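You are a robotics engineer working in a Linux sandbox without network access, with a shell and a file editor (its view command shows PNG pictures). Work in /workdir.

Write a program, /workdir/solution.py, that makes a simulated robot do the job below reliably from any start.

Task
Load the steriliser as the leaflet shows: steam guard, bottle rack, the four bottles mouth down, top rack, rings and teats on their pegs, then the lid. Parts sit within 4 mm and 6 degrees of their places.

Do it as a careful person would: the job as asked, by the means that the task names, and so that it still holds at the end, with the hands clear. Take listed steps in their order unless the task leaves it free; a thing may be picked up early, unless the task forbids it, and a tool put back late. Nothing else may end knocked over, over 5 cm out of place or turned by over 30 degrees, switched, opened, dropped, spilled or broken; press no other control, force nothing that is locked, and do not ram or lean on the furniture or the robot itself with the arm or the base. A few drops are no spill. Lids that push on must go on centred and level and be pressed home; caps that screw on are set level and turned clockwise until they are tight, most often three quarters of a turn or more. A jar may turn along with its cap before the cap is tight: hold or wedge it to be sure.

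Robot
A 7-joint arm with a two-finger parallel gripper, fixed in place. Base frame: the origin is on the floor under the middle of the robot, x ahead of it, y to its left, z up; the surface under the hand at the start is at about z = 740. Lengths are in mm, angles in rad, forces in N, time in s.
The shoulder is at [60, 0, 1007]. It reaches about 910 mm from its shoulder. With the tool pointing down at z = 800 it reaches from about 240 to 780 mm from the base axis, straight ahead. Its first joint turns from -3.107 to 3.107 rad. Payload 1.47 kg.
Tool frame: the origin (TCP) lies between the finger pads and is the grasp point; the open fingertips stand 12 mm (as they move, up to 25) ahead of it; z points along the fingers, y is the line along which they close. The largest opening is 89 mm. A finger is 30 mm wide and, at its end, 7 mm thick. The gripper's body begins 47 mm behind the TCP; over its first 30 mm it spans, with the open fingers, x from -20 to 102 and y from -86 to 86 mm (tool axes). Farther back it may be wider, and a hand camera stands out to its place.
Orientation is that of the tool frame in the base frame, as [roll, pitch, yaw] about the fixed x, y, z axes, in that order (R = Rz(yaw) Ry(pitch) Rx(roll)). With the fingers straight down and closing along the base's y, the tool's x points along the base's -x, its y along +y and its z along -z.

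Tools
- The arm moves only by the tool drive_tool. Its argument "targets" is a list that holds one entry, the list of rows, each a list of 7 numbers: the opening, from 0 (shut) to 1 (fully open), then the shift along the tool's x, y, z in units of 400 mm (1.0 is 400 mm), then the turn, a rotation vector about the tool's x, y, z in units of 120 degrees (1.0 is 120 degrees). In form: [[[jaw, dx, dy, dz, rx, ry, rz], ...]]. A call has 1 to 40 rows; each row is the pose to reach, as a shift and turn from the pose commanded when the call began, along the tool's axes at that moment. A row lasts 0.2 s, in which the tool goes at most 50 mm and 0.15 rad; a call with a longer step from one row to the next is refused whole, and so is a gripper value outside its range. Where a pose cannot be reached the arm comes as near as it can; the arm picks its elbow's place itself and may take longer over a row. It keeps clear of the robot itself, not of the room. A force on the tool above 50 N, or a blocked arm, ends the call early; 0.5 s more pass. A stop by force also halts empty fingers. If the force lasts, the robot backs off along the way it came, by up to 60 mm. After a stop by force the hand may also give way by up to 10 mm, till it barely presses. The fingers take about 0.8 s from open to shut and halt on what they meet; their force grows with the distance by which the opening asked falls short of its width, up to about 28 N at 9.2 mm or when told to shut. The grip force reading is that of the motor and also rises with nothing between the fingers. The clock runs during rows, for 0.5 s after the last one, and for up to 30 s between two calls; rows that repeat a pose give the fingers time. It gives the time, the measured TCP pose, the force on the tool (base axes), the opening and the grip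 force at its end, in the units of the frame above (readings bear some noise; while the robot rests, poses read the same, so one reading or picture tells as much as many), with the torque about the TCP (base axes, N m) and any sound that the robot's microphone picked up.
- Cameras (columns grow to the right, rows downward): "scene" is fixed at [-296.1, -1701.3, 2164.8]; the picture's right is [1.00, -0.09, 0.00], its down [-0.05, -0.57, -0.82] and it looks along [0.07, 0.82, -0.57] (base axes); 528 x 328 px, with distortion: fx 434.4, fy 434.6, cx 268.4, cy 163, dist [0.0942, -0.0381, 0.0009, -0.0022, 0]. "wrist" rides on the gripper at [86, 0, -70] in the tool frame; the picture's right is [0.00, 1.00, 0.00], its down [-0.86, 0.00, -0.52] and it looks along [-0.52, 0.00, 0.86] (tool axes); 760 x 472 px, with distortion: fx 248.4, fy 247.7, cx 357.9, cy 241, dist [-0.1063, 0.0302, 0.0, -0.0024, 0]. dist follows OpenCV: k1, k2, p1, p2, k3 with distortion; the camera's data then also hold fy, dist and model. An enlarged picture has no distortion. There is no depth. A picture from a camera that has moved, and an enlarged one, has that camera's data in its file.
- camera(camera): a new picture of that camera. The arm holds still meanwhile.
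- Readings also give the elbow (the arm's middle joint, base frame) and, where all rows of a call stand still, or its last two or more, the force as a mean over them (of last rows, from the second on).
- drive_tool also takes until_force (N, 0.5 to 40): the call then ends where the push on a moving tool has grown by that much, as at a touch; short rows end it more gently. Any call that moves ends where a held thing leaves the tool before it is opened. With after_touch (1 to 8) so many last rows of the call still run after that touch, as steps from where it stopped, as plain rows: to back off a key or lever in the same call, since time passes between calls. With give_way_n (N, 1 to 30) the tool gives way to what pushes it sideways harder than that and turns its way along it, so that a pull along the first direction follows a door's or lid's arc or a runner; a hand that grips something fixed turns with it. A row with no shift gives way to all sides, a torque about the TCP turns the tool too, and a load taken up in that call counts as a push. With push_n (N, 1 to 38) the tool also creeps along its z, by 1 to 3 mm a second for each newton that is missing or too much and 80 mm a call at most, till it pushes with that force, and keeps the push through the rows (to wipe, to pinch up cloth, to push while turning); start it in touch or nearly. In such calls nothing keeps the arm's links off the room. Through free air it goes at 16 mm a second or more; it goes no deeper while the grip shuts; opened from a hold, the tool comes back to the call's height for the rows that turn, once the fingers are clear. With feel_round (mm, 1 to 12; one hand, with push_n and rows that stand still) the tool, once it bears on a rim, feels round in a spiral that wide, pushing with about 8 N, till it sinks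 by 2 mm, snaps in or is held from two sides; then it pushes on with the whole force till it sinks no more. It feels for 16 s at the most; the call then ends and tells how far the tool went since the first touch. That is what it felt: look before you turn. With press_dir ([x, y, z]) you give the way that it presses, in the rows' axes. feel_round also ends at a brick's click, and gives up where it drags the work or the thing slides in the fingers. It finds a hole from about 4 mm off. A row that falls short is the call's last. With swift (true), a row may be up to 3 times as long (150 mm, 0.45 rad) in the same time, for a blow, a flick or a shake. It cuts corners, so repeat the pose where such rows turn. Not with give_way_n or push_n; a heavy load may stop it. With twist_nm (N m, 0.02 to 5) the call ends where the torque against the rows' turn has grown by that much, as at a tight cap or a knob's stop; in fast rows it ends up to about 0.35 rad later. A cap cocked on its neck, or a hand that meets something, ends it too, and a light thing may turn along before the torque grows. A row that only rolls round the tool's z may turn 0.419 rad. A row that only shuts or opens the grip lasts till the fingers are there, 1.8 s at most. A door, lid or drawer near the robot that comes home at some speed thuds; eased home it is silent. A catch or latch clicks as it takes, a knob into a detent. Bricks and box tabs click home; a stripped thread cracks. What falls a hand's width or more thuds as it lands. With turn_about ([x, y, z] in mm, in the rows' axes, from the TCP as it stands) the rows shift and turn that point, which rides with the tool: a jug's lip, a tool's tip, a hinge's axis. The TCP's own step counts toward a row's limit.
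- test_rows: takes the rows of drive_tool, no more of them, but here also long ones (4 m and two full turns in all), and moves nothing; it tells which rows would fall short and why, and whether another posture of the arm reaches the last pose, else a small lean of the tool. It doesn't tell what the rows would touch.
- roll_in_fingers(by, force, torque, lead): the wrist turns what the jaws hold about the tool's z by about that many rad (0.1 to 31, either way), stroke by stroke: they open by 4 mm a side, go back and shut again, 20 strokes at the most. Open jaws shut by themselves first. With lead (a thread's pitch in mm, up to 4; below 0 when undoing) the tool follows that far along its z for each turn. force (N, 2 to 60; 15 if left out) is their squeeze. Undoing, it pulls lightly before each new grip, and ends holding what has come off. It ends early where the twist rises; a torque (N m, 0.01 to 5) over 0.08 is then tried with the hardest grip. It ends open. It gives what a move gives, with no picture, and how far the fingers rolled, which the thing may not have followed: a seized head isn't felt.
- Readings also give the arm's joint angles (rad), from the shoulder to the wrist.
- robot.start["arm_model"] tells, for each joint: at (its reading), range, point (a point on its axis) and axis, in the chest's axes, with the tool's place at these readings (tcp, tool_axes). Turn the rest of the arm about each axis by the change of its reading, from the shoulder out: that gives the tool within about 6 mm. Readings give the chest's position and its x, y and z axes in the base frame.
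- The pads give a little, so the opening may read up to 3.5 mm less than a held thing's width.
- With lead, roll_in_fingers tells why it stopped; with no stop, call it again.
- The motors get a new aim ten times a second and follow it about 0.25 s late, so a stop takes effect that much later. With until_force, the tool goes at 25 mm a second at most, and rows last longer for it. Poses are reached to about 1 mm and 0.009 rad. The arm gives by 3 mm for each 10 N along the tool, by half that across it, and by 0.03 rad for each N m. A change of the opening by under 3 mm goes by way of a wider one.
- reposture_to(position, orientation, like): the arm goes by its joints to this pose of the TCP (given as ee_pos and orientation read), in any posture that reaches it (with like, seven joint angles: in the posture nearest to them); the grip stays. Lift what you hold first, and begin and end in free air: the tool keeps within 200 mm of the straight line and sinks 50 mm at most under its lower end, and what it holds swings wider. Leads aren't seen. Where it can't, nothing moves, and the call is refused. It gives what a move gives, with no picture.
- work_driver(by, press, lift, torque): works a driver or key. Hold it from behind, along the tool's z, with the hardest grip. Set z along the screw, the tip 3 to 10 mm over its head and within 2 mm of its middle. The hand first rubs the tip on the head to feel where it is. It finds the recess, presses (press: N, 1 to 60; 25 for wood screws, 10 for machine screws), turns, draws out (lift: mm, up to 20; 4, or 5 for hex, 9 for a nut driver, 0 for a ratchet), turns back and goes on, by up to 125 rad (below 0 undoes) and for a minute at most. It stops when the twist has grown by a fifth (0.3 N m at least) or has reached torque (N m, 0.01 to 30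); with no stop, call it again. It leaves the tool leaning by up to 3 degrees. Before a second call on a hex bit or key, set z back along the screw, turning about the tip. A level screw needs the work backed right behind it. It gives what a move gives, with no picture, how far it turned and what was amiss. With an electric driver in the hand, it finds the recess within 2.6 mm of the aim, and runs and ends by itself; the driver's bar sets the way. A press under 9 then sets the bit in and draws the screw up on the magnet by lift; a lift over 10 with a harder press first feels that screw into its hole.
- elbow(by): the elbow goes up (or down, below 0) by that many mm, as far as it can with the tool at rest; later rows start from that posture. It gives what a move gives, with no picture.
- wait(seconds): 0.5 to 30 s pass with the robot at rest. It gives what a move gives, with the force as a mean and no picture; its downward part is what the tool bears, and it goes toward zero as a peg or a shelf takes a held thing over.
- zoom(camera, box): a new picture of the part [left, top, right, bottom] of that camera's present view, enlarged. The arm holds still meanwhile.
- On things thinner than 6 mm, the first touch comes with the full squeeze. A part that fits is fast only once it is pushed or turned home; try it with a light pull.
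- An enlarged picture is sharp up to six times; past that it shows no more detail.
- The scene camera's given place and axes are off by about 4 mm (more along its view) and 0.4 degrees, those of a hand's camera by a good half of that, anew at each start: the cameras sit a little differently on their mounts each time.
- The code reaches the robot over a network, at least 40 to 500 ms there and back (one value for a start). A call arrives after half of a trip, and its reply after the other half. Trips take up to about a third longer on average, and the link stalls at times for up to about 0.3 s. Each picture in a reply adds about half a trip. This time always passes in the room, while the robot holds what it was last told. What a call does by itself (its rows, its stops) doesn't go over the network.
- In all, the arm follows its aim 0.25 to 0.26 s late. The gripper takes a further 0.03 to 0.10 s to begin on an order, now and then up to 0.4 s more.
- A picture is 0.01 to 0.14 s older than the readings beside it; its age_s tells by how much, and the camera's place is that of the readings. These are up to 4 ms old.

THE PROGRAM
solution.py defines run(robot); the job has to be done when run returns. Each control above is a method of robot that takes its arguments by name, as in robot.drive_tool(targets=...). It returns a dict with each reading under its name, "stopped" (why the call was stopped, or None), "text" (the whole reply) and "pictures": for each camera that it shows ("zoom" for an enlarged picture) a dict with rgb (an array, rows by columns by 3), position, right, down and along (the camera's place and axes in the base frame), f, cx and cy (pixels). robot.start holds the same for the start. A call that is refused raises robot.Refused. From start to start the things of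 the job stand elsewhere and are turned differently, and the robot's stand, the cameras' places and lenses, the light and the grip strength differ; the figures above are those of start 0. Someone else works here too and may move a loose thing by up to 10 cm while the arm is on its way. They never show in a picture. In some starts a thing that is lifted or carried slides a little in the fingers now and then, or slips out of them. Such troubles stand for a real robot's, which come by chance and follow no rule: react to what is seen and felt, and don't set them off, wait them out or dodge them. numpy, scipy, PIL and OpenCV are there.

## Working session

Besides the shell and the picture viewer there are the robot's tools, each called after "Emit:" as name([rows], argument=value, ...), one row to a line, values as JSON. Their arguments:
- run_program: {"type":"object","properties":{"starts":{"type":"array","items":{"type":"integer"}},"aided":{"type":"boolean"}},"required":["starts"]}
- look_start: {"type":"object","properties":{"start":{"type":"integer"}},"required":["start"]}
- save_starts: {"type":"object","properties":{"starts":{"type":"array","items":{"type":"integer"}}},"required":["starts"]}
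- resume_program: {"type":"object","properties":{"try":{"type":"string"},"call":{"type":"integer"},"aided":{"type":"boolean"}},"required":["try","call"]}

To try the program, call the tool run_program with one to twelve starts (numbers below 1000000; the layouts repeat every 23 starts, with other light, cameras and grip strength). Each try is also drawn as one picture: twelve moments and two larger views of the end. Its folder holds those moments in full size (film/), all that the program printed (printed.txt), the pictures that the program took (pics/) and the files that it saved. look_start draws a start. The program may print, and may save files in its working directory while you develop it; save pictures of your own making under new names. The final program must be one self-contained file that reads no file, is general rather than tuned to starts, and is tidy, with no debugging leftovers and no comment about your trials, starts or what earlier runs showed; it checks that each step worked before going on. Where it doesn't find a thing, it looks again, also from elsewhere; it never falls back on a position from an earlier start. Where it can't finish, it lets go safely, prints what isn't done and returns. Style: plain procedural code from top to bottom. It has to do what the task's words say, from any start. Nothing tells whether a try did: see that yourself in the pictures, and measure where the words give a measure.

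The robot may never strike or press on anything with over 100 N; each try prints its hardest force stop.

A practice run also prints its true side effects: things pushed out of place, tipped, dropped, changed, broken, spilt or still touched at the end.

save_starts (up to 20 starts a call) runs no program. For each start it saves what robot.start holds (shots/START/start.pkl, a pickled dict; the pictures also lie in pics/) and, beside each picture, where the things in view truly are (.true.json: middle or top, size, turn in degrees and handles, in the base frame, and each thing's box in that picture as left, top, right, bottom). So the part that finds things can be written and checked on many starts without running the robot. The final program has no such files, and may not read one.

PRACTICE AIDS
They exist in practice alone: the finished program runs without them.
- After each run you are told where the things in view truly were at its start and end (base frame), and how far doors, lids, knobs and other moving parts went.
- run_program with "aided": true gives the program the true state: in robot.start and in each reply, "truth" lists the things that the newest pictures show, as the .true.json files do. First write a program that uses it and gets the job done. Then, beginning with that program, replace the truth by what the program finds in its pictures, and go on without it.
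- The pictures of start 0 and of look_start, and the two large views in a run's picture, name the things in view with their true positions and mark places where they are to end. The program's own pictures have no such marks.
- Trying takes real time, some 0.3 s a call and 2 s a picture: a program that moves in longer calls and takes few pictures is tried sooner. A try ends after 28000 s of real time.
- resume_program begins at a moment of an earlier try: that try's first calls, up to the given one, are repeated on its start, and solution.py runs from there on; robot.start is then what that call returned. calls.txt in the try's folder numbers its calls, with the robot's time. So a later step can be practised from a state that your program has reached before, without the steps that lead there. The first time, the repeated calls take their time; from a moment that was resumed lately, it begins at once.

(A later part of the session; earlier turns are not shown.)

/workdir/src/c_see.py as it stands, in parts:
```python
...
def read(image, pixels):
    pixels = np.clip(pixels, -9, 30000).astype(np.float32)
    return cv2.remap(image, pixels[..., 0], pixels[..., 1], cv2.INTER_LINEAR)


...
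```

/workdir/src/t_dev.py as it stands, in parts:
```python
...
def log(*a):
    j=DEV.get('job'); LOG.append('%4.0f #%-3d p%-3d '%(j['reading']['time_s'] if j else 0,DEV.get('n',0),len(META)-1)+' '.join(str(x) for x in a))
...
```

Emit:
run_program(starts=[174,176,180,185,188,192,193,194,195,198], aided=true)

```text
start 174: the program ran to its end; ended at 732 s after 643 calls; force stops 0; side effects: none; picture: runs/048_start174/film.png
truly, at the start (base frame, mm): steriliser base middle [385.0, 489.0, 769.0], turned -55.0 degrees; steam guard middle [275.0, 627.0, 753.0], turned 26.0 degrees; bottle rack middle [128.0, 534.0, 817.0], turned -45.0 degrees; top rack middle [4.0, 658.0, 761.0], turned -45.0 degrees; steriliser lid middle [144.0, 780.0, 848.0], turned -45.0 degrees; washed bottle middle [598.0, 117.0, 800.0], turned -112.0 degrees; washed ring middle [432.0, 265.0, 754.0], turned 41.0 degrees; washed teat middle [652.0, 361.0, 758.0], turned 164.0 degrees; washed bottle middle [761.0, 366.0, 796.0], turned 140.0 degrees; washed ring middle [225.0, 364.0, 750.0], turned -179.0 degrees; washed teat middle [320.0, 193.0, 758.0], turned -138.0 degrees; washed bottle middle [537.0, 203.0, 800.0], turned -93.0 degrees; washed ring middle [270.0, 290.0, 750.0], turned 142.0 degrees; washed teat middle [506.0, 122.0, 762.0], turned 93.0 degrees; washed bottle middle [824.0, 172.0, 796.0], turned 150.0 degrees; washed ring middle [572.0, 435.0, 750.0], turned -99.0 degrees
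truly, at the end (base frame, mm): steriliser base middle [385.0, 489.0, 769.0], turned -55.0 degrees; bottle rack middle [384.0, 489.0, 863.0], turned -55.0 degrees; top rack middle [385.0, 489.0, 929.0], turned -145.0 degrees; steriliser lid middle [387.0, 490.0, 894.0], turned -55.0 degrees; washed ring middle [451.0, 478.0, 926.0], turned 136.0 degrees; washed teat middle [416.0, 445.0, 934.0], turned 164.0 degrees; washed bottle middle [443.0, 480.0, 851.0], turned 104.0 degrees; washed ring middle [373.0, 424.0, 926.0], turned 89.0 degrees; washed teat middle [353.0, 534.0, 934.0], turned -121.0 degrees; washed bottle middle [327.0, 500.0, 851.0], turned -88.0 degrees; washed ring middle [319.0, 501.0, 926.0], turned 154.0 degrees; washed teat middle [339.0, 459.0, 934.0], turned -166.0 degrees; washed bottle middle [374.0, 432.0, 851.0], turned -139.0 degrees; washed ring middle [396.0, 555.0, 926.0], turned -142.0 degrees; washed teat middle [429.0, 522.0, 934.0], turned 96.0 degrees

start 176: the program ran to its end; ended at 845 s after 642 calls; force stops 0; side effects: none; picture: runs/048_start176/film.png
truly, at the start (base frame, mm): steriliser base middle [361.0, 389.0, 769.0], turned -45.0 degrees; steam guard middle [304.0, 611.0, 753.0], turned 3.0 degrees; bottle rack middle [121.0, 458.0, 817.0], turned -50.0 degrees; top rack middle [7.0, 592.0, 761.0], turned -50.0 degrees; steriliser lid middle [156.0, 702.0, 848.0], turned -50.0 degrees; washed bottle middle [479.0, 491.0, 796.0], turned 16.0 degrees; washed ring middle [494.0, 258.0, 754.0], turned 3.0 degrees; washed teat middle [329.0, 245.0, 758.0], turned 129.0 degrees; washed bottle middle [626.0, 226.0, 800.0], turned -51.0 degrees; washed ring middle [663.0, 346.0, 750.0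], turned 86.0 degrees; washed teat middle [265.0, 205.0, 758.0], turned 157.0 degrees; washed bottle middle [730.0, 262.0, 796.0], turned -133.0 degrees; washed ring middle [366.0, 108.0, 750.0], turned 68.0 degrees; washed bottle middle [775.0, 81.0, 796.0], turned 83.0 degrees; washed ring middle [581.0, -87.0, 750.0], turned -169.0 degrees; rack tray middle [138.0, 588.0, 746.0], turned -50.0 degrees
truly, at the end (base frame, mm): steriliser base middle [361.0, 389.0, 769.0], turned -45.0 degrees; bottle rack middle [361.0, 389.0, 863.0], turned -45.0 degrees; top rack middle [361.0, 389.0, 929.0], turned -135.0 degrees; steriliser lid middle [362.0, 390.0, 894.0], turned -45.0 degrees; washed bottle middle [420.0, 389.0, 851.0], turned -28.0 degrees; washed ring middle [360.0, 322.0, 926.0], turned -42.0 degrees; washed teat middle [399.0, 429.0, 934.0], turned 150.0 degrees; washed ring middle [294.0, 389.0, 926.0], turned 65.0 degrees; washed teat middle [321.0, 430.0, 934.0], turned 165.0 degrees; washed bottle middle [301.0, 389.0, 851.0], turned -130.0 degrees; washed ring middle [360.0, 457.0, 926.0], turned 46.0 degrees; washed teat middle [322.0, 351.0, 934.0], turned -121.0 degrees; washed bottle middle [361.0, 330.0, 851.0], turned 170.0 degrees; washed ring middle [427.0, 389.0, 926.0], turned -45.0 degrees; washed teat middle [400.0, 350.0, 934.0], turned 171.0 degrees

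start 180: the program ran to its end; ended at 738 s after 666 calls; force stops 0; side effects: none; picture: runs/048_start180/film.png
truly, at the start (base frame, mm): steriliser base middle [332.0, 360.0, 769.0], turned 65.0 degrees; bottle rack middle [128.0, 463.0, 817.0], turned -45.0 degrees; top rack middle [4.0, 588.0, 761.0], turned -45.0 degrees; steriliser lid middle [144.0, 709.0, 848.0], turned -45.0 degrees; washed bottle middle [214.0, 233.0, 796.0], turned 170.0 degrees; washed ring middle [433.0, 498.0, 750.0], turned -106.0 degrees; washed teat middle [444.0, 257.0, 762.0], turned -22.0 degrees; washed bottle middle [410.0, 70.0, 796.0], turned -108.0 degrees; washed ring middle [455.0, 8.0, 750.0], turned 34.0 degrees; washed teat middle [629.0, 311.0, 758.0], turned -15.0 degrees; washed bottle middle [560.0, 388.0, 796.0], turned 109.0 degrees; washed ring middle [681.0, -7.0, 750.0], turned -75.0 degrees; washed teat middle [761.0, 65.0, 758.0], turned 165.0 degrees; washed bottle middle [512.0, 86.0, 800.0], turned 120.0 degrees; washed ring middle [455.0, 150.0, 754.0], turned -8.0 degrees; washed teat middle [484.0, 224.0, 762.0], turned -40.0 degrees
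truly, at the end (base frame, mm): steriliser base middle [332.0, 360.0, 769.0], turned 65.0 degrees; bottle rack middle [330.0, 359.0, 863.0], turned -25.0 degrees; top rack middle [330.0, 359.0, 929.0], turned -117.0 degrees; steriliser lid middle [331.0, 360.0, 894.0], turned -25.0 degrees; washed bottle middle [348.0, 303.0, 851.0], turned -78.0 degrees; washed ring middle [266.0, 338.0, 926.0], turned -121.0 degrees; washed teat middle [281.0, 384.0, 934.0], turned 47.0 degrees; washed ring middle [393.0, 380.0, 926.0], turned 98.0 degrees; washed teat middle [356.0, 409.0, 934.0], turned -48.0 degrees; washed ring middle [310.0, 423.0, 926.0], turned -47.0 degrees; washed teat middle [379.0, 334.0, 934.0], turned -149.0 degrees; washed bottle middle [386.0, 379.0, 851.0], turned 130.0 degrees; washed ring middle [350.0, 295.0, 926.0], turned -4.0 degrees; washed teat middle [306.0, 311.0, 934.0], turned -105.0 degrees

start 185: the program ran to its end; ended at 971 s after 754 calls; force stops 0; side effects: none; picture: runs/048_start185/film.png
truly, at the start (base frame, mm): steriliser base middle [660.0, 161.0, 769.0], turned 100.0 degrees; steam guard middle [608.0, 364.0, 753.0], turned 86.0 degrees; bottle rack middle [468.0, 387.0, 817.0], turned -90.0 degrees; top rack middle [468.0, 563.0, 761.0], turned -90.0 degrees; steriliser lid middle [653.0, 550.0, 848.0], turned -90.0 degrees; washed bottle middle [410.0, 101.0, 796.0], turned -25.0 degrees; washed ring middle [393.0, 189.0, 750.0], turned -35.0 degrees; washed teat middle [575.0, -121.0, 762.0], turned -22.0 degrees; washed bottle middle [385.0, -5.0, 796.0], turned -16.0 degrees; washed ring middle [482.0, -89.0, 754.0], turned -130.0 degrees; washed teat middle [726.0, -193.0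, 758.0], turned -24.0 degrees; washed bottle middle [382.0, -274.0, 796.0], turned -63.0 degrees; washed ring middle [751.0, -64.0, 750.0], turned -67.0 degrees; washed bottle middle [601.0, -350.0, 796.0], turned 112.0 degrees; washed ring middle [484.0, -367.0, 750.0], turned -145.0 degrees; washed teat middle [571.0, -41.0, 762.0], turned 3.0 degrees
truly, at the end (base frame, mm): steriliser base middle [660.0, 161.0, 769.0], turned 100.0 degrees; bottle rack middle [659.0, 162.0, 863.0], turned -80.0 degrees; top rack middle [659.0, 163.0, 929.0], turned -170.0 degrees; steriliser lid middle [660.0, 162.0, 894.0], turned -80.0 degrees; washed bottle middle [707.0, 129.0, 851.0], turned -42.0 degrees; washed ring middle [605.0, 202.0, 926.0], turned -13.0 degrees; washed teat middle [650.0, 216.0, 934.0], turned 11.0 degrees; washed bottle middle [611.0, 197.0, 851.0], turned -18.0 degrees; washed ring middle [620.0, 108.0, 926.0], turned -151.0 degrees; washed teat middle [713.0, 173.0, 934.0], turned -39.0 degrees; washed bottle middle [625.0, 114.0, 851.0], turned 27.0 degrees; washed ring middle [713.0, 124.0, 926.0], turned -51.0 degrees; washed teat middle [604.0, 154.0, 934.0], turned -176.0 degrees; washed ring middle [696.0, 217.0, 926.0], turned -111.0 degrees; washed teat middle [669.0, 109.0, 934.0], turned 21.0 degrees

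start 188: the program ran to its end; ended at 844 s after 740 calls; force stops 0; side effects: none; picture: runs/048_start188/film.png
truly, at the start (base frame, mm): steriliser base middle [451.0, 381.0, 769.0], turned -41.0 degrees; steam guard middle [276.0, 614.0, 753.0], turned -136.0 degrees; bottle rack middle [188.0, 479.0, 817.0], turned -45.0 degrees; top rack middle [62.0, 603.0, 761.0], turned -45.0 degrees; steriliser lid middle [201.0, 725.0, 848.0], turned -45.0 degrees; washed bottle middle [817.0, 306.0, 796.0], turned 88.0 degrees; washed ring middle [571.0, 209.0, 754.0], turned -40.0 degrees; washed teat middle [618.0, 262.0, 762.0], turned 89.0 degrees; washed bottle middle [648.0, 340.0, 796.0], turned -8.0 degrees; washed ring middle [540.0, 18.0, 750.0], turned -81.0 degrees; washed teat middle [358.0, 290.0, 758.0], turned 4.0 degrees; washed bottle middle [556.0, 478.0, 796.0], turned -50.0 degrees; washed ring middle [369.0, 204.0, 750.0], turned -46.0 degrees; washed teat middle [528.0, 104.0, 762.0], turned -170.0 degrees; washed bottle middle [773.0, 6.0, 796.0], turned 45.0 degrees; washed ring middle [871.0, 125.0, 750.0], turned 33.0 degrees
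truly, at the end (base frame, mm): steriliser base middle [451.0, 381.0, 769.0], turned -41.0 degrees; bottle rack middle [450.0, 382.0, 863.0], turned -41.0 degrees; top rack middle [450.0, 382.0, 929.0], turned -130.0 degrees; steriliser lid middle [451.0, 382.0, 894.0], turned -41.0 degrees; washed bottle middle [455.0, 322.0, 851.0], turned 163.0 degrees; washed ring middle [457.0, 316.0, 926.0], turned -44.0 degrees; washed teat middle [407.0, 418.0, 934.0], turned 164.0 degrees; washed bottle middle [390.0, 378.0, 851.0], turned 4.0 degrees; washed ring middle [385.0, 375.0, 926.0], turned -38.0 degrees; washed teat middle [416.0, 341.0, 934.0], turned 67.0 degrees; washed bottle middle [509.0, 387.0, 851.0], turned -85.0 degrees; washed ring middle [517.0, 388.0, 926.0], turned 34.0 degrees; washed teat middle [493.0, 347.0, 934.0], turned -144.0 degrees; washed ring middle [444.0, 447.0, 926.0], turned 71.0 degrees; washed teat middle [485.0, 425.0, 934.0], turned -13.0 degrees

start 192: the program ran to its end; ended at 934 s after 653 calls; force stops 0; side effects: none; picture: runs/048_start192/film.png
truly, at the start (base frame, mm): steriliser base middle [605.0, 126.0, 769.0], turned -12.0 degrees; steam guard middle [680.0, 358.0, 753.0], turned 85.0 degrees; bottle rack middle [470.0, 357.0, 817.0], turned -91.0 degrees; top rack middle [472.0, 533.0, 761.0], turned -91.0 degrees; steriliser lid middle [657.0, 517.0, 848.0], turned -91.0 degrees; washed bottle middle [390.0, 100.0, 796.0], turned -58.0 degrees; washed ring middle [570.0, -54.0, 754.0], turned -86.0 degrees; washed teat middle [445.0, 181.0, 758.0], turned -68.0 degrees; washed bottle middle [617.0, -169.0, 800.0], turned 152.0 degrees; washed ring middle [474.0, -143.0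, 754.0], turned 103.0 degrees; washed teat middle [455.0, -346.0, 758.0], turned 90.0 degrees; washed bottle middle [385.0, -288.0, 796.0], turned -107.0 degrees; washed ring middle [749.0, -139.0, 750.0], turned -38.0 degrees; washed teat middle [697.0, -240.0, 758.0], turned -119.0 degrees; washed bottle middle [742.0, -398.0, 796.0], turned 67.0 degrees; washed ring middle [390.0, -141.0, 750.0], turned -47.0 degrees
truly, at the end (base frame, mm): steriliser base middle [605.0, 126.0, 769.0], turned -12.0 degrees; bottle rack middle [605.0, 127.0, 863.0], turned -102.0 degrees; top rack middle [605.0, 127.0, 929.0], turned 168.0 degrees; steriliser lid middle [606.0, 126.0, 894.0], turned -102.0 degrees; washed bottle middle [555.0, 94.0, 851.0], turned -46.0 degrees; washed ring middle [661.0, 165.0, 926.0], turned 172.0 degrees; washed teat middle [615.0, 182.0, 934.0], turned -138.0 degrees; washed ring middle [549.0, 91.0, 926.0], turned 122.0 degrees; washed teat middle [552.0, 138.0, 934.0], turned -148.0 degrees; washed bottle middle [637.0, 76.0, 851.0], turned -76.0 degrees; washed ring middle [568.0, 184.0, 926.0], turned -86.0 degrees; washed teat middle [659.0, 116.0, 934.0], turned -42.0 degrees; washed ring middle [642.0, 71.0, 926.0], turned -11.0 degrees; washed teat middle [594.0, 73.0, 934.0], turned 159.0 degrees

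start 193: the program ran to its end; ended at 866 s after 675 calls; force stops 0; side effects: none; picture: runs/048_start193/film.png
truly, at the start (base frame, mm): steriliser base middle [428.0, 75.0, 769.0], turned 76.0 degrees; steam guard middle [627.0, 28.0, 749.0], turned 113.0 degrees; bottle rack middle [408.0, 292.0, 817.0], turned -90.0 degrees; top rack middle [409.0, 468.0, 761.0], turned -90.0 degrees; steriliser lid middle [590.0, 344.0, 848.0], turned -95.0 degrees; washed bottle middle [523.0, -269.0, 800.0], turned -140.0 degrees; washed ring middle [336.0, -215.0, 750.0], turned -18.0 degrees; washed teat middle [508.0, -184.0, 762.0], turned 49.0 degrees; washed bottle middle [696.0, -421.0, 796.0], turned 152.0 degrees; washed ring middle [676.0, -65.0, 750.0], turned 13.0 degrees; washed teat middle [476.0, -469.0, 758.0], turned 2.0 degrees; washed bottle middle [417.0, -87.0, 800.0], turned 132.0 degrees; washed ring middle [419.0, -280.0, 754.0], turned -150.0 degrees; washed teat middle [325.0, -116.0, 758.0], turned 72.0 degrees; washed bottle middle [706.0, -238.0, 796.0], turned -117.0 degrees; washed ring middle [441.0, -167.0, 754.0], turned 169.0 degrees
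truly, at the end (base frame, mm): steriliser base middle [428.0, 75.0, 769.0], turned 76.0 degrees; bottle rack middle [429.0, 75.0, 863.0], turned -104.0 degrees; top rack middle [429.0, 75.0, 929.0], turned 166.0 degrees; steriliser lid middle [428.0, 75.0, 894.0], turned -104.0 degrees; washed ring middle [393.0, 132.0, 926.0], turned 21.0 degrees; washed teat middle [483.0, 62.0, 934.0], turned 137.0 degrees; washed bottle middle [459.0, 25.0, 851.0], turned 161.0 degrees; washed ring middle [372.0, 41.0, 926.0], turned 46.0 degrees; washed teat middle [416.0, 21.0, 934.0], turned 35.0 degrees; washed ring middle [486.0, 108.0, 926.0], turned 159.0 degrees; washed teat middle [377.0, 88.0, 934.0], turned 173.0 degrees; washed bottle middle [378.0, 43.0, 851.0], turned -65.0 degrees; washed ring middle [462.0, 19.0, 926.0], turned -145.0 degrees; washed teat middle [441.0, 129.0, 934.0], turned 32.0 degrees

start 194: the program ran to its end; ended at 740 s after 651 calls; force stops 0; side effects: none; picture: runs/048_start194/film.png
truly, at the start (base frame, mm): steriliser base middle [435.0, 380.0, 769.0], turned -51.0 degrees; steam guard middle [594.0, 440.0, 749.0], turned -42.0 degrees; bottle rack middle [204.0, 472.0, 817.0], turned -42.0 degrees; top rack middle [73.0, 590.0, 761.0], turned -42.0 degrees; steriliser lid middle [207.0, 719.0, 848.0], turned -42.0 degrees; washed bottle middle [589.0, 302.0, 800.0], turned -45.0 degrees; washed ring middle [268.0, 289.0, 750.0], turned -160.0 degrees; washed bottle middle [720.0, 272.0, 796.0], turned 32.0 degrees; washed ring middle [643.0, 143.0, 754.0], turned -18.0 degrees; washed teat middle [445.0, 128.0, 758.0], turned 142.0 degrees; washed bottle middle [536.0, 240.0, 800.0], turned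 -85.0 degrees; washed ring middle [527.0, 145.0, 754.0], turned -139.0 degrees; washed bottle middle [644.0, 25.0, 800.0], turned 67.0 degrees; washed ring middle [733.0, 93.0, 754.0], turned 103.0 degrees; rack tray middle [204.0, 603.0, 746.0], turned -42.0 degrees
truly, at the end (base frame, mm): steriliser base middle [435.0, 380.0, 769.0], turned -51.0 degrees; bottle rack middle [435.0, 381.0, 863.0], turned -51.0 degrees; top rack middle [435.0, 381.0, 929.0], turned -51.0 degrees; steriliser lid middle [434.0, 381.0, 894.0], turned -51.0 degrees; washed bottle middle [495.0, 375.0, 851.0], turned -85.0 degrees; washed ring middle [370.0, 388.0, 926.0], turned 178.0 degrees; washed teat middle [393.0, 347.0, 934.0], turned -40.0 degrees; washed bottle middle [429.0, 322.0, 851.0], turned 95.0 degrees; washed ring middle [429.0, 315.0, 926.0], turned -26.0 degrees; washed teat middle [470.0, 338.0, 934.0], turned 164.0 degrees; washed ring middle [443.0, 447.0, 926.0], turned -173.0 degrees; washed teat middle [478.0, 416.0, 934.0], turned -16.0 degrees; washed ring middle [501.0, 374.0, 926.0], turned 95.0 degrees; washed teat middle [401.0, 424.0, 934.0], turned 148.0 degrees

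start 195: the program ran to its end; ended at 735 s after 646 calls; force stops 0; side effects: none; picture: runs/048_start195/film.png
truly, at the start (base frame, mm): steriliser base middle [483.0, 84.0, 769.0], turned -89.0 degrees; steam guard middle [522.0, 334.0, 753.0], turned -125.0 degrees; bottle rack middle [373.0, 308.0, 817.0], turned -88.0 degrees; top rack middle [367.0, 484.0, 761.0], turned -88.0 degrees; steriliser lid middle [552.0, 477.0, 848.0], turned -88.0 degrees; washed bottle middle [633.0, -14.0, 796.0], turned 127.0 degrees; washed ring middle [274.0, -230.0, 750.0], turned -82.0 degrees; washed teat middle [323.0, 150.0, 758.0], turned -71.0 degrees; washed bottle middle [410.0, -185.0, 800.0], turned 123.0 degrees; washed ring middle [653.0, -201.0, 750.0], turned -20.0 degrees; washed teat middle [329.0, 25.0, 758.0], turned 64.0 degrees; washed bottle middle [371.0, -329.0, 800.0], turned -169.0 degrees; washed ring middle [461.0, -445.0, 750.0], turned 178.0 degrees; washed teat middle [273.0, -164.0, 758.0], turned 29.0 degrees; washed bottle middle [290.0, -327.0, 796.0], turned -154.0 degrees; washed ring middle [719.0, -294.0, 750.0], turned 150.0 degrees
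truly, at the end (base frame, mm): steriliser base middle [483.0, 84.0, 769.0], turned -89.0 degrees; bottle rack middle [483.0, 85.0, 863.0], turned -89.0 degrees; top rack middle [483.0, 85.0, 929.0], turned -179.0 degrees; steriliser lid middle [484.0, 84.0, 894.0], turned -89.0 degrees; washed bottle middle [527.0, 43.0, 851.0], turned 87.0 degrees; washed ring middle [532.0, 39.0, 926.0], turned -4.0 degrees; washed teat middle [538.0, 86.0, 934.0], turned -81.0 degrees; washed ring middle [438.0, 38.0, 926.0], turned -1.0 degrees; washed teat middle [485.0, 30.0, 934.0], turned 137.0 degrees; washed ring middle [436.0, 131.0, 926.0], turned -97.0 degrees; washed teat middle [429.0, 83.0, 934.0], turned 139.0 degrees; washed bottle middle [442.0, 43.0, 851.0], turned -58.0 degrees; washed ring middle [530.0, 133.0, 926.0], turned 109.0 degrees; washed teat middle [483.0, 140.0, 934.0], turned -128.0 degrees

start 198: the program ran to its end; ended at 904 s after 684 calls; force stops 0; side effects: none; picture: runs/048_start198/film.png
truly, at the start (base frame, mm): steriliser base middle [573.0, 188.0, 769.0], turned -89.0 degrees; steam guard middle [582.0, 346.0, 753.0], turned 151.0 degrees; bottle rack middle [449.0, 386.0, 817.0], turned -90.0 degrees; top rack middle [449.0, 562.0, 761.0], turned -90.0 degrees; steriliser lid middle [632.0, 508.0, 848.0], turned -177.0 degrees; washed bottle middle [411.0, 234.0, 796.0], turned -149.0 degrees; washed ring middle [621.0, -363.0, 750.0], turned -172.0 degrees; washed teat middle [714.0, 41.0, 758.0], turned 167.0 degrees; washed bottle middle [734.0, -129.0, 796.0], turned 21.0 degrees; washed ring middle [537.0, -244.0, 754.0], turned 116.0 degrees; washed teat middle [371.0, 27.0, 758.0],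 turned 170.0 degrees; washed bottle middle [713.0, -45.0, 796.0], turned 92.0 degrees; washed ring middle [470.0, -8.0, 754.0], turned 108.0 degrees; washed teat middle [415.0, 100.0, 758.0], turned 110.0 degrees; washed bottle middle [585.0, 1.0, 800.0], turned -120.0 degrees; washed ring middle [478.0, -382.0, 750.0], turned -18.0 degrees
truly, at the end (base frame, mm): steriliser base middle [573.0, 188.0, 769.0], turned -89.0 degrees; bottle rack middle [573.0, 188.0, 863.0], turned -89.0 degrees; top rack middle [572.0, 188.0, 929.0], turned -179.0 degrees; steriliser lid middle [574.0, 189.0, 894.0], turned -179.0 degrees; washed ring middle [524.0, 235.0, 926.0], turned -106.0 degrees; washed teat middle [517.0, 188.0, 934.0], turned -126.0 degrees; washed bottle middle [531.0, 147.0, 851.0], turned 101.0 degrees; washed ring middle [526.0, 140.0, 926.0], turned -141.0 degrees; washed teat middle [626.0, 188.0, 934.0], turned -117.0 degrees; washed bottle middle [616.0, 146.0, 851.0], turned 106.0 degrees; washed ring middle [618.0, 237.0, 926.0], turned 120.0 degrees; washed teat middle [572.0, 244.0, 934.0], turned 165.0 degrees; washed bottle middle [529.0, 229.0, 851.0], turned -132.0 degrees; washed ring middle [619.0, 142.0, 926.0], turned 67.0 degrees; washed teat middle [573.0, 132.0, 934.0], turned 32.0 degrees
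```

```bash
cd /workdir; for d in runs/048*; do echo "== $d stock=$(grep -c '> take_stock' $d/log.txt) stand=$(grep -c '> stand_at' $d/log.txt) feel=$(grep -c '> feel_in' $d/log.txt) lower=$(grep -c '> lower' $d/log.txt) take=$(grep -c '> take ' $d/log.txt)"; grep -E 'STOP|TEXT|SHORT|< (take|put|check_seat) (False|None)' $d/log.txt | cut -c1-200; done; cat dev/endacc.py | head -30
```

```text
== runs/048_start174 stock=1 stand=0 feel=0 lower=16 take=16
== runs/048_start176 stock=2 stand=0 feel=0 lower=16 take=17
 367 #270 p57  < take False F [0.1, -0.5, -0.6] op 52.3
== runs/048_start180 stock=1 stand=0 feel=0 lower=16 take=16
== runs/048_start185 stock=2 stand=1 feel=0 lower=16 take=17
 158 #118 p24  < take False F [0.4, -0.1, -0.5] op 21.1
== runs/048_start188 stock=2 stand=0 feel=0 lower=16 take=17
 622 #550 p100 < take False F [-0.3, 0.2, -1.3] op 44.0
== runs/048_start192 stock=1 stand=0 feel=0 lower=16 take=16
== runs/048_start193 stock=1 stand=0 feel=0 lower=16 take=16
== runs/048_start194 stock=1 stand=1 feel=0 lower=17 take=17
== runs/048_start195 stock=1 stand=0 feel=0 lower=16 take=16
== runs/048_start198 stock=2 stand=0 feel=0 lower=16 take=17
 382 #286 p58  < take False F [-0.3, 0.0, 0.4] op 52.3
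# lines: start | base x y yaw | rack | top | lid | bottles | rings | teats
import sys,numpy as np
def R(a): a=np.radians(a); return np.array([[np.cos(a),-np.sin(a)],[np.sin(a),np.cos(a)]])
w=lambda a:(a+45)%90-45
def err(P,fr,s): return max(min(np.linalg.norm(p-fr[:2]-R(fr[2]+q)@s) for q in (0,90,180,270)) for p in P.reshape(-1,2))
for l in sys.stdin:
    if not l.strip(): continue
    s,b,r,t,L,B,G,T=[np.array(x.split(),float) for x in l.split('|')]; n=np.linalg.norm
    print('%d rack %.1f/%d° top %.1f/%d° lid %.1f/%d° bottles %.1f rings %.1f teats %.1f   (from base: %.1f %.1f %.1f)'%(s[0],n(r[:2]-b[:2]),abs(w(r[2]-b[2])),n(t[:2]-r[:2]),abs(w(t[2]-r[2])),n(L[:2]-b[:2]),abs(w(L[2]-b[2])),err(B,r,[42,42]),err(G,t,[47,47]),err(T,t,[55,0]),err(B,b,[42,42]),err(G,b,[47,47]),err(T,b,[55,0])))
```

```bash
cd /workdir; for s in 176 185 188 198; do echo == $s; grep -B7 -A1 '< take False' runs/048_start$s/log.txt | cut -c1-170; grep -A300 '< take False' runs/048_start$s/log.txt | grep -m1 '> take '; done; grep -B16 '< take False' runs/048_start185/log.txt | head -10 | cut -c1-170
```

```text
== 176
 354 #263 p55    fit bottle check_seat q0.90 d [-0.2 -0.6  0. ] [0. 0. 0.] true[ 0.4 -0.2  0.1] tilt 0
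 354 #263 p55    fit bottle check_seat q0.89 d [ 0.1 -0.4 -0.7] [ 0.4 -0.2 -0. ] true[ 0.5 -0.3  0.8] tilt 0
 354 #263 p55  < check_seat True F [-0.1, -0.1, 0.8] op 88.1
 354 #263 p55  > take top rack[  6.9 592.2 744. ]
 361 #266 p56    fit top rack still_there q0.99 d [ 0.3 -0.5 -0. ] [0.  0.  0.1] true[-0.2  0.3  0. ] tilt 0
 364 #269 p57    fit top rack still_there q0.08 d [1.2 0.7 0. ] [ 0.   0.  -0.3] true[ 26.6 -12.4  -0. ] tilt 0
 364 #269 p57    fit top rack still_there q0.14 d [ 0.6 -0.8  0.6] [-2.  -0.2 -0.4] true[ 26.4 -12.   -0.6] tilt 0
 367 #270 p57  < take False F [0.1, -0.5, -0.6] op 52.3
 367 #270 p57  > take_stock 
 414 #301 p66  > take top rack[ 34.3 580.7 744. ]
== 185
 155 #116 p24    fit rack measure_held q0.80 d [ 0.5 -4.7 -1.3] [-1.8  0.3 -0.2] true[ -1.2   2.8 -18.3] tilt 0
 155 #116 p24    fit rack measure_held q0.80 d [ 0.5 -4.7  3.6] [-1.8  0.3 -0.2] true[ -1.1   2.7 -18.2] tilt 0
 155 #116 p24    fit rack measure_held q1.00 d [ -0.2   0.6 -10.4] [ 0.   0.1 -0.4] true[-0.  -0.3  0.8] tilt 0
 155 #116 p24  > stand_at 
 155 #116 p24  > let_go 
 158 #118 p24  < let_go None F [0.4, -0.1, -0.5] op 21.1
 158 #118 p24  < stand_at None F [0.4, -0.1, -0.5] op 21.1
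 158 #118 p24  < take False F [0.4, -0.1, -0.5] op 21.1
 158 #118 p24  > take_stock 
 207 #154 p33  > take rack[466.6 389.7 744. ]
== 188
 606 #535 p97    fit teat check_seat q1.00 d [-0.8 -0.3 -0.1] [0.  0.2 0. ] true[0.4 0.3 0.3] tilt 0
 606 #535 p97  < check_seat True F [-0.2, 0.0, -0.5] op 88.9
 606 #535 p97  > take teat[617.7 263.8 744. ]
 611 #538 p98    fit teat still_there q0.97 d [-0.1 -2.  -0.3] [0. 0. 0.] true[0.4 0.2 0.3] tilt 0
 613 #541 p99    fit teat still_there q0.85 d [-0.1  0.1  0.2] [0. 0. 0.] true[0.6 0.1 0.1] tilt 0
 620 #549 p100   fit teat still_there q0.39 d [-0.3 -0.3  0. ] [0. 0. 0.] true[0.9 0.5 0.1] tilt 0
 620 #549 p100   fit teat still_there q0.40 d [-0.1  0.1 -0. ] [0.6 0.2 0. ] true[0.9 0.6 0.2] tilt 0
 622 #550 p100 < take False F [-0.3, 0.2, -1.3] op 44.0
 622 #550 p100 > take_stock 
 678 #596 p112 > take teat[618.  261.6 744. ]
== 198
 362 #271 p55    fit bottle check_seat q0.76 d [ 0.9 -0.3 -0.8] [ 0.1 -0.5  0. ] true[0.3 0.2 1. ] tilt 0
 362 #271 p55  < check_seat True F [-0.2, 0.1, -0.7] op 88.9
 362 #271 p55  > take top rack[448.6 562.2 744. ]
 367 #274 p56    fit top rack still_there q1.00 d [ 1.  -0.2  0.1] [0.  0.  0.1] true[-0.5  0.  -0.1] tilt 0
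 370 #277 p57    fit top rack still_there q1.00 d [ 0.1 -0.2 -0.1] [ 0.  0. -0.] true[-0.6  0.2 -0. ] tilt 0
 379 #285 p58    fit top rack still_there q0.13 d [ 0.2 -1.3  0.1] [ 0.  0. -0.] true[  4.2 -96.6  -0.1] tilt 0
 379 #285 p58    fit top rack still_there q0.12 d [ 0.3 -0.6 -0.2] [-0.1 -4.3 -0.1] true[  4.  -94.7   0.1] tilt 0
 382 #286 p58  < take False F [-0.3, 0.0, 0.4] op 52.3
 382 #286 p58  > take_stock 
 432 #319 p67  > take top rack[453.7 464.8 744. ]
 127 #91  p19  > check_seat guard[659. 161. 768.]
 130 #94  p20    fit guard check_seat q1.00 d [-0.3 -0.3  0. ] [ 0.  0. -0.] true[ 0.4  0.3 -0.4] tilt 0
 130 #94  p20    fit guard check_seat q1.00 d [-0.4 -0.3 -0.3] [ 0.  -0.1 -0. ] true[ 0.4  0.3 -0.1] tilt 0
 130 #94  p20  < check_seat True F [-0.1, 0.5, 0.1] op 88.6
 130 #94  p20  > take rack[467.6 387.9 744. ]
 135 #98  p21    fit rack still_there q0.99 d [ 0.1 -0.5  0.3] [ 0.  0. -0.] true[ 0.3 -0.4  0.9] tilt 0
 138 #101 p22    fit rack still_there q0.94 d [-0.1 -0.2  0.1] [0. 0. 0.] true[ 0.4 -0.2  0.9] tilt 0
 144 #106 p23    fit rack still_there q0.99 d [0.1 0.1 0.1] [ 0.   0.  -0.1] true[ 0.3 -0.3  0.8] tilt 0
 155 #116 p24    fit rack measure_held q0.79 d [ 0.5 -4.7 -6.2] [-1.7  0.3 -0.2] true[ -1.1   2.9 -18.4] tilt 0
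 155 #116 p24    fit rack measure_held q0.80 d [ 0.5 -4.7 -1.3] [-1.8  0.3 -0.2] true[ -1.2   2.8 -18.3] tilt 0
```

```bash
cd /workdir; export OMP_NUM_THREADS=1; cat > dev/qual.py <<'E'
import re,glob,sys,numpy as np,collections
Q=collections.defaultdict(list); N=collections.defaultdict(list)
for d in sorted(glob.glob('runs/0*')):
    if int(d[5:8])<int(sys.argv[1]): continue
    try: L=open(d+'/log.txt').read().split('\n')
    except: continue
    best={}
    for l in L:
        m=re.search(r'p(\d+) +fit (.+?) (still_there|check_seat|<listcomp>|find_stack|measure_held) q([\d.]+).*true\[(.*?)\]',l)
        if m:
            k=(m[1],m[2],m[3]); e=np.linalg.norm(np.array(m[5].split(),float)[:2])
            if k not in best or float(m[4])>best[k][0]+0.2: best[k]=(float(m[4]),e)
    for (p,kind,f),(q,e) in best.items(): (Q if e<4 else N)[kind,f].append((q,d[5:8]+'/'+d.split('start')[1]+':'+p))
for k in sorted(Q):
    print(k,len(Q[k]),' '.join('%.2f %s'%x for x in sorted(Q[k])[:4]),'p5 %.2f'%np.percentile([x[0] for x in Q[k]],5),'| wrong',' '.join('%.2f %s'%x for x in sorted(N[k])[-3:]))
E
python dev/qual.py 35; python dev/rv.py 048_start188:98,99,100,115:teat
```

```text
('base', 'find_stack') 197 0.69 035/151:60 0.70 039/157:67 0.74 036/162:53 0.77 037/162:86 p5 0.82 | wrong 0.72 036/157:53 0.85 036/160:32 0.86 036/162:46
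('bottle', 'check_seat') 101 0.74 036/159:55 0.76 048/180:41 0.77 036/161:55 0.77 036/164:48 p5 0.77 | wrong 
('bottle', 'measure_held') 204 0.64 048/185:67 0.68 036/157:40 0.69 039/157:54 0.69 048/180:54 p5 0.74 | wrong 
('bottle', 'still_there') 336 0.72 048/195:50 0.74 036/163:51 0.74 048/188:49 0.76 048/195:49 p5 0.83 | wrong 
('guard', 'check_seat') 32 0.98 048/188:20 0.99 036/151:30 0.99 036/163:20 0.99 037/160:34 p5 0.99 | wrong 
('guard', 'measure_held') 63 0.94 036/164:17 0.95 036/158:17 0.99 036/158:19 1.00 036/151:27 p5 1.00 | wrong 
('guard', 'still_there') 113 0.44 037/157:22 0.45 037/160:36 0.45 037/162:22 0.57 037/157:21 p5 0.66 | wrong 0.00 036/151:14 0.00 038/157:15
('lid', 'check_seat') 27 0.65 036/158:124 0.74 048/195:124 0.76 039/160:180 0.77 039/160:186 p5 0.75 | wrong 
('lid', 'measure_held') 55 0.56 039/160:184 0.56 039/160:185 0.62 039/157:171 0.64 039/157:170 p5 0.63 | wrong 0.58 036/159:139
('lid', 'still_there') 84 0.57 039/157:169 0.64 039/157:168 0.71 039/160:182 0.72 048/193:120 p5 0.75 | wrong 
('rack', 'check_seat') 28 0.80 036/160:27 0.80 037/162:39 0.86 036/165:27 0.88 048/192:27 p5 0.82 | wrong 
('rack', 'measure_held') 57 0.75 048/185:37 0.76 036/155:24 0.77 036/161:24 0.78 036/158:24 p5 0.78 | wrong 
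('rack', 'still_there') 93 0.86 039/160:36 0.87 037/162:41 0.87 039/160:37 0.88 037/162:40 p5 0.90 | wrong 
('ring', 'check_seat') 99 0.91 036/162:76 0.92 037/162:123 0.92 037/162:130 0.95 036/164:76 p5 0.96 | wrong 
('ring', 'measure_held') 199 0.91 036/151:76 0.91 036/156:80 0.91 036/159:80 0.93 036/156:68 p5 0.96 | wrong 
('ring', 'still_there') 327 0.83 036/158:77 0.84 036/165:65 0.85 036/158:78 0.86 036/165:64 p5 0.90 | wrong 
('teat', 'check_seat') 86 0.99 036/163:104 1.00 036/151:107 1.00 036/151:114 1.00 036/151:121 p5 1.00 | wrong 1.00 048/193:104 1.00 048/195:111 1.00 048/198:109
('teat', 'measure_held') 174 0.65 036/164:101 0.74 048/188:116 0.79 036/165:94 0.96 048/176:126 p5 0.98 | wrong 1.00 048/195:108 1.00 048/195:110 1.00 048/198:108
('teat', 'still_there') 285 0.39 048/188:100 0.64 035/151:116 0.64 035/151:117 0.70 036/165:93 p5 0.83 | wrong 1.00 048/195:107 1.00 048/198:104 1.00 048/198:105
('top rack', 'check_seat') 27 0.88 048/198:74 0.92 036/165:62 0.94 039/157:83 0.95 048/188:62 p5 0.93 | wrong 
('top rack', 'find_stack') 213 0.68 035/145:102 0.68 036/165:88 0.68 037/162:121 0.69 036/158:109 p5 0.70 | wrong 
('top rack', 'measure_held') 54 0.82 036/164:61 0.85 036/158:59 0.85 037/162:94 0.85 048/176:72 p5 0.85 | wrong 
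('top rack', 'still_there') 90 0.79 036/163:58 0.79 039/157:86 0.82 036/164:58 0.82 037/162:90 p5 0.83 | wrong 0.08 048/176:57 0.13 048/198:58
```

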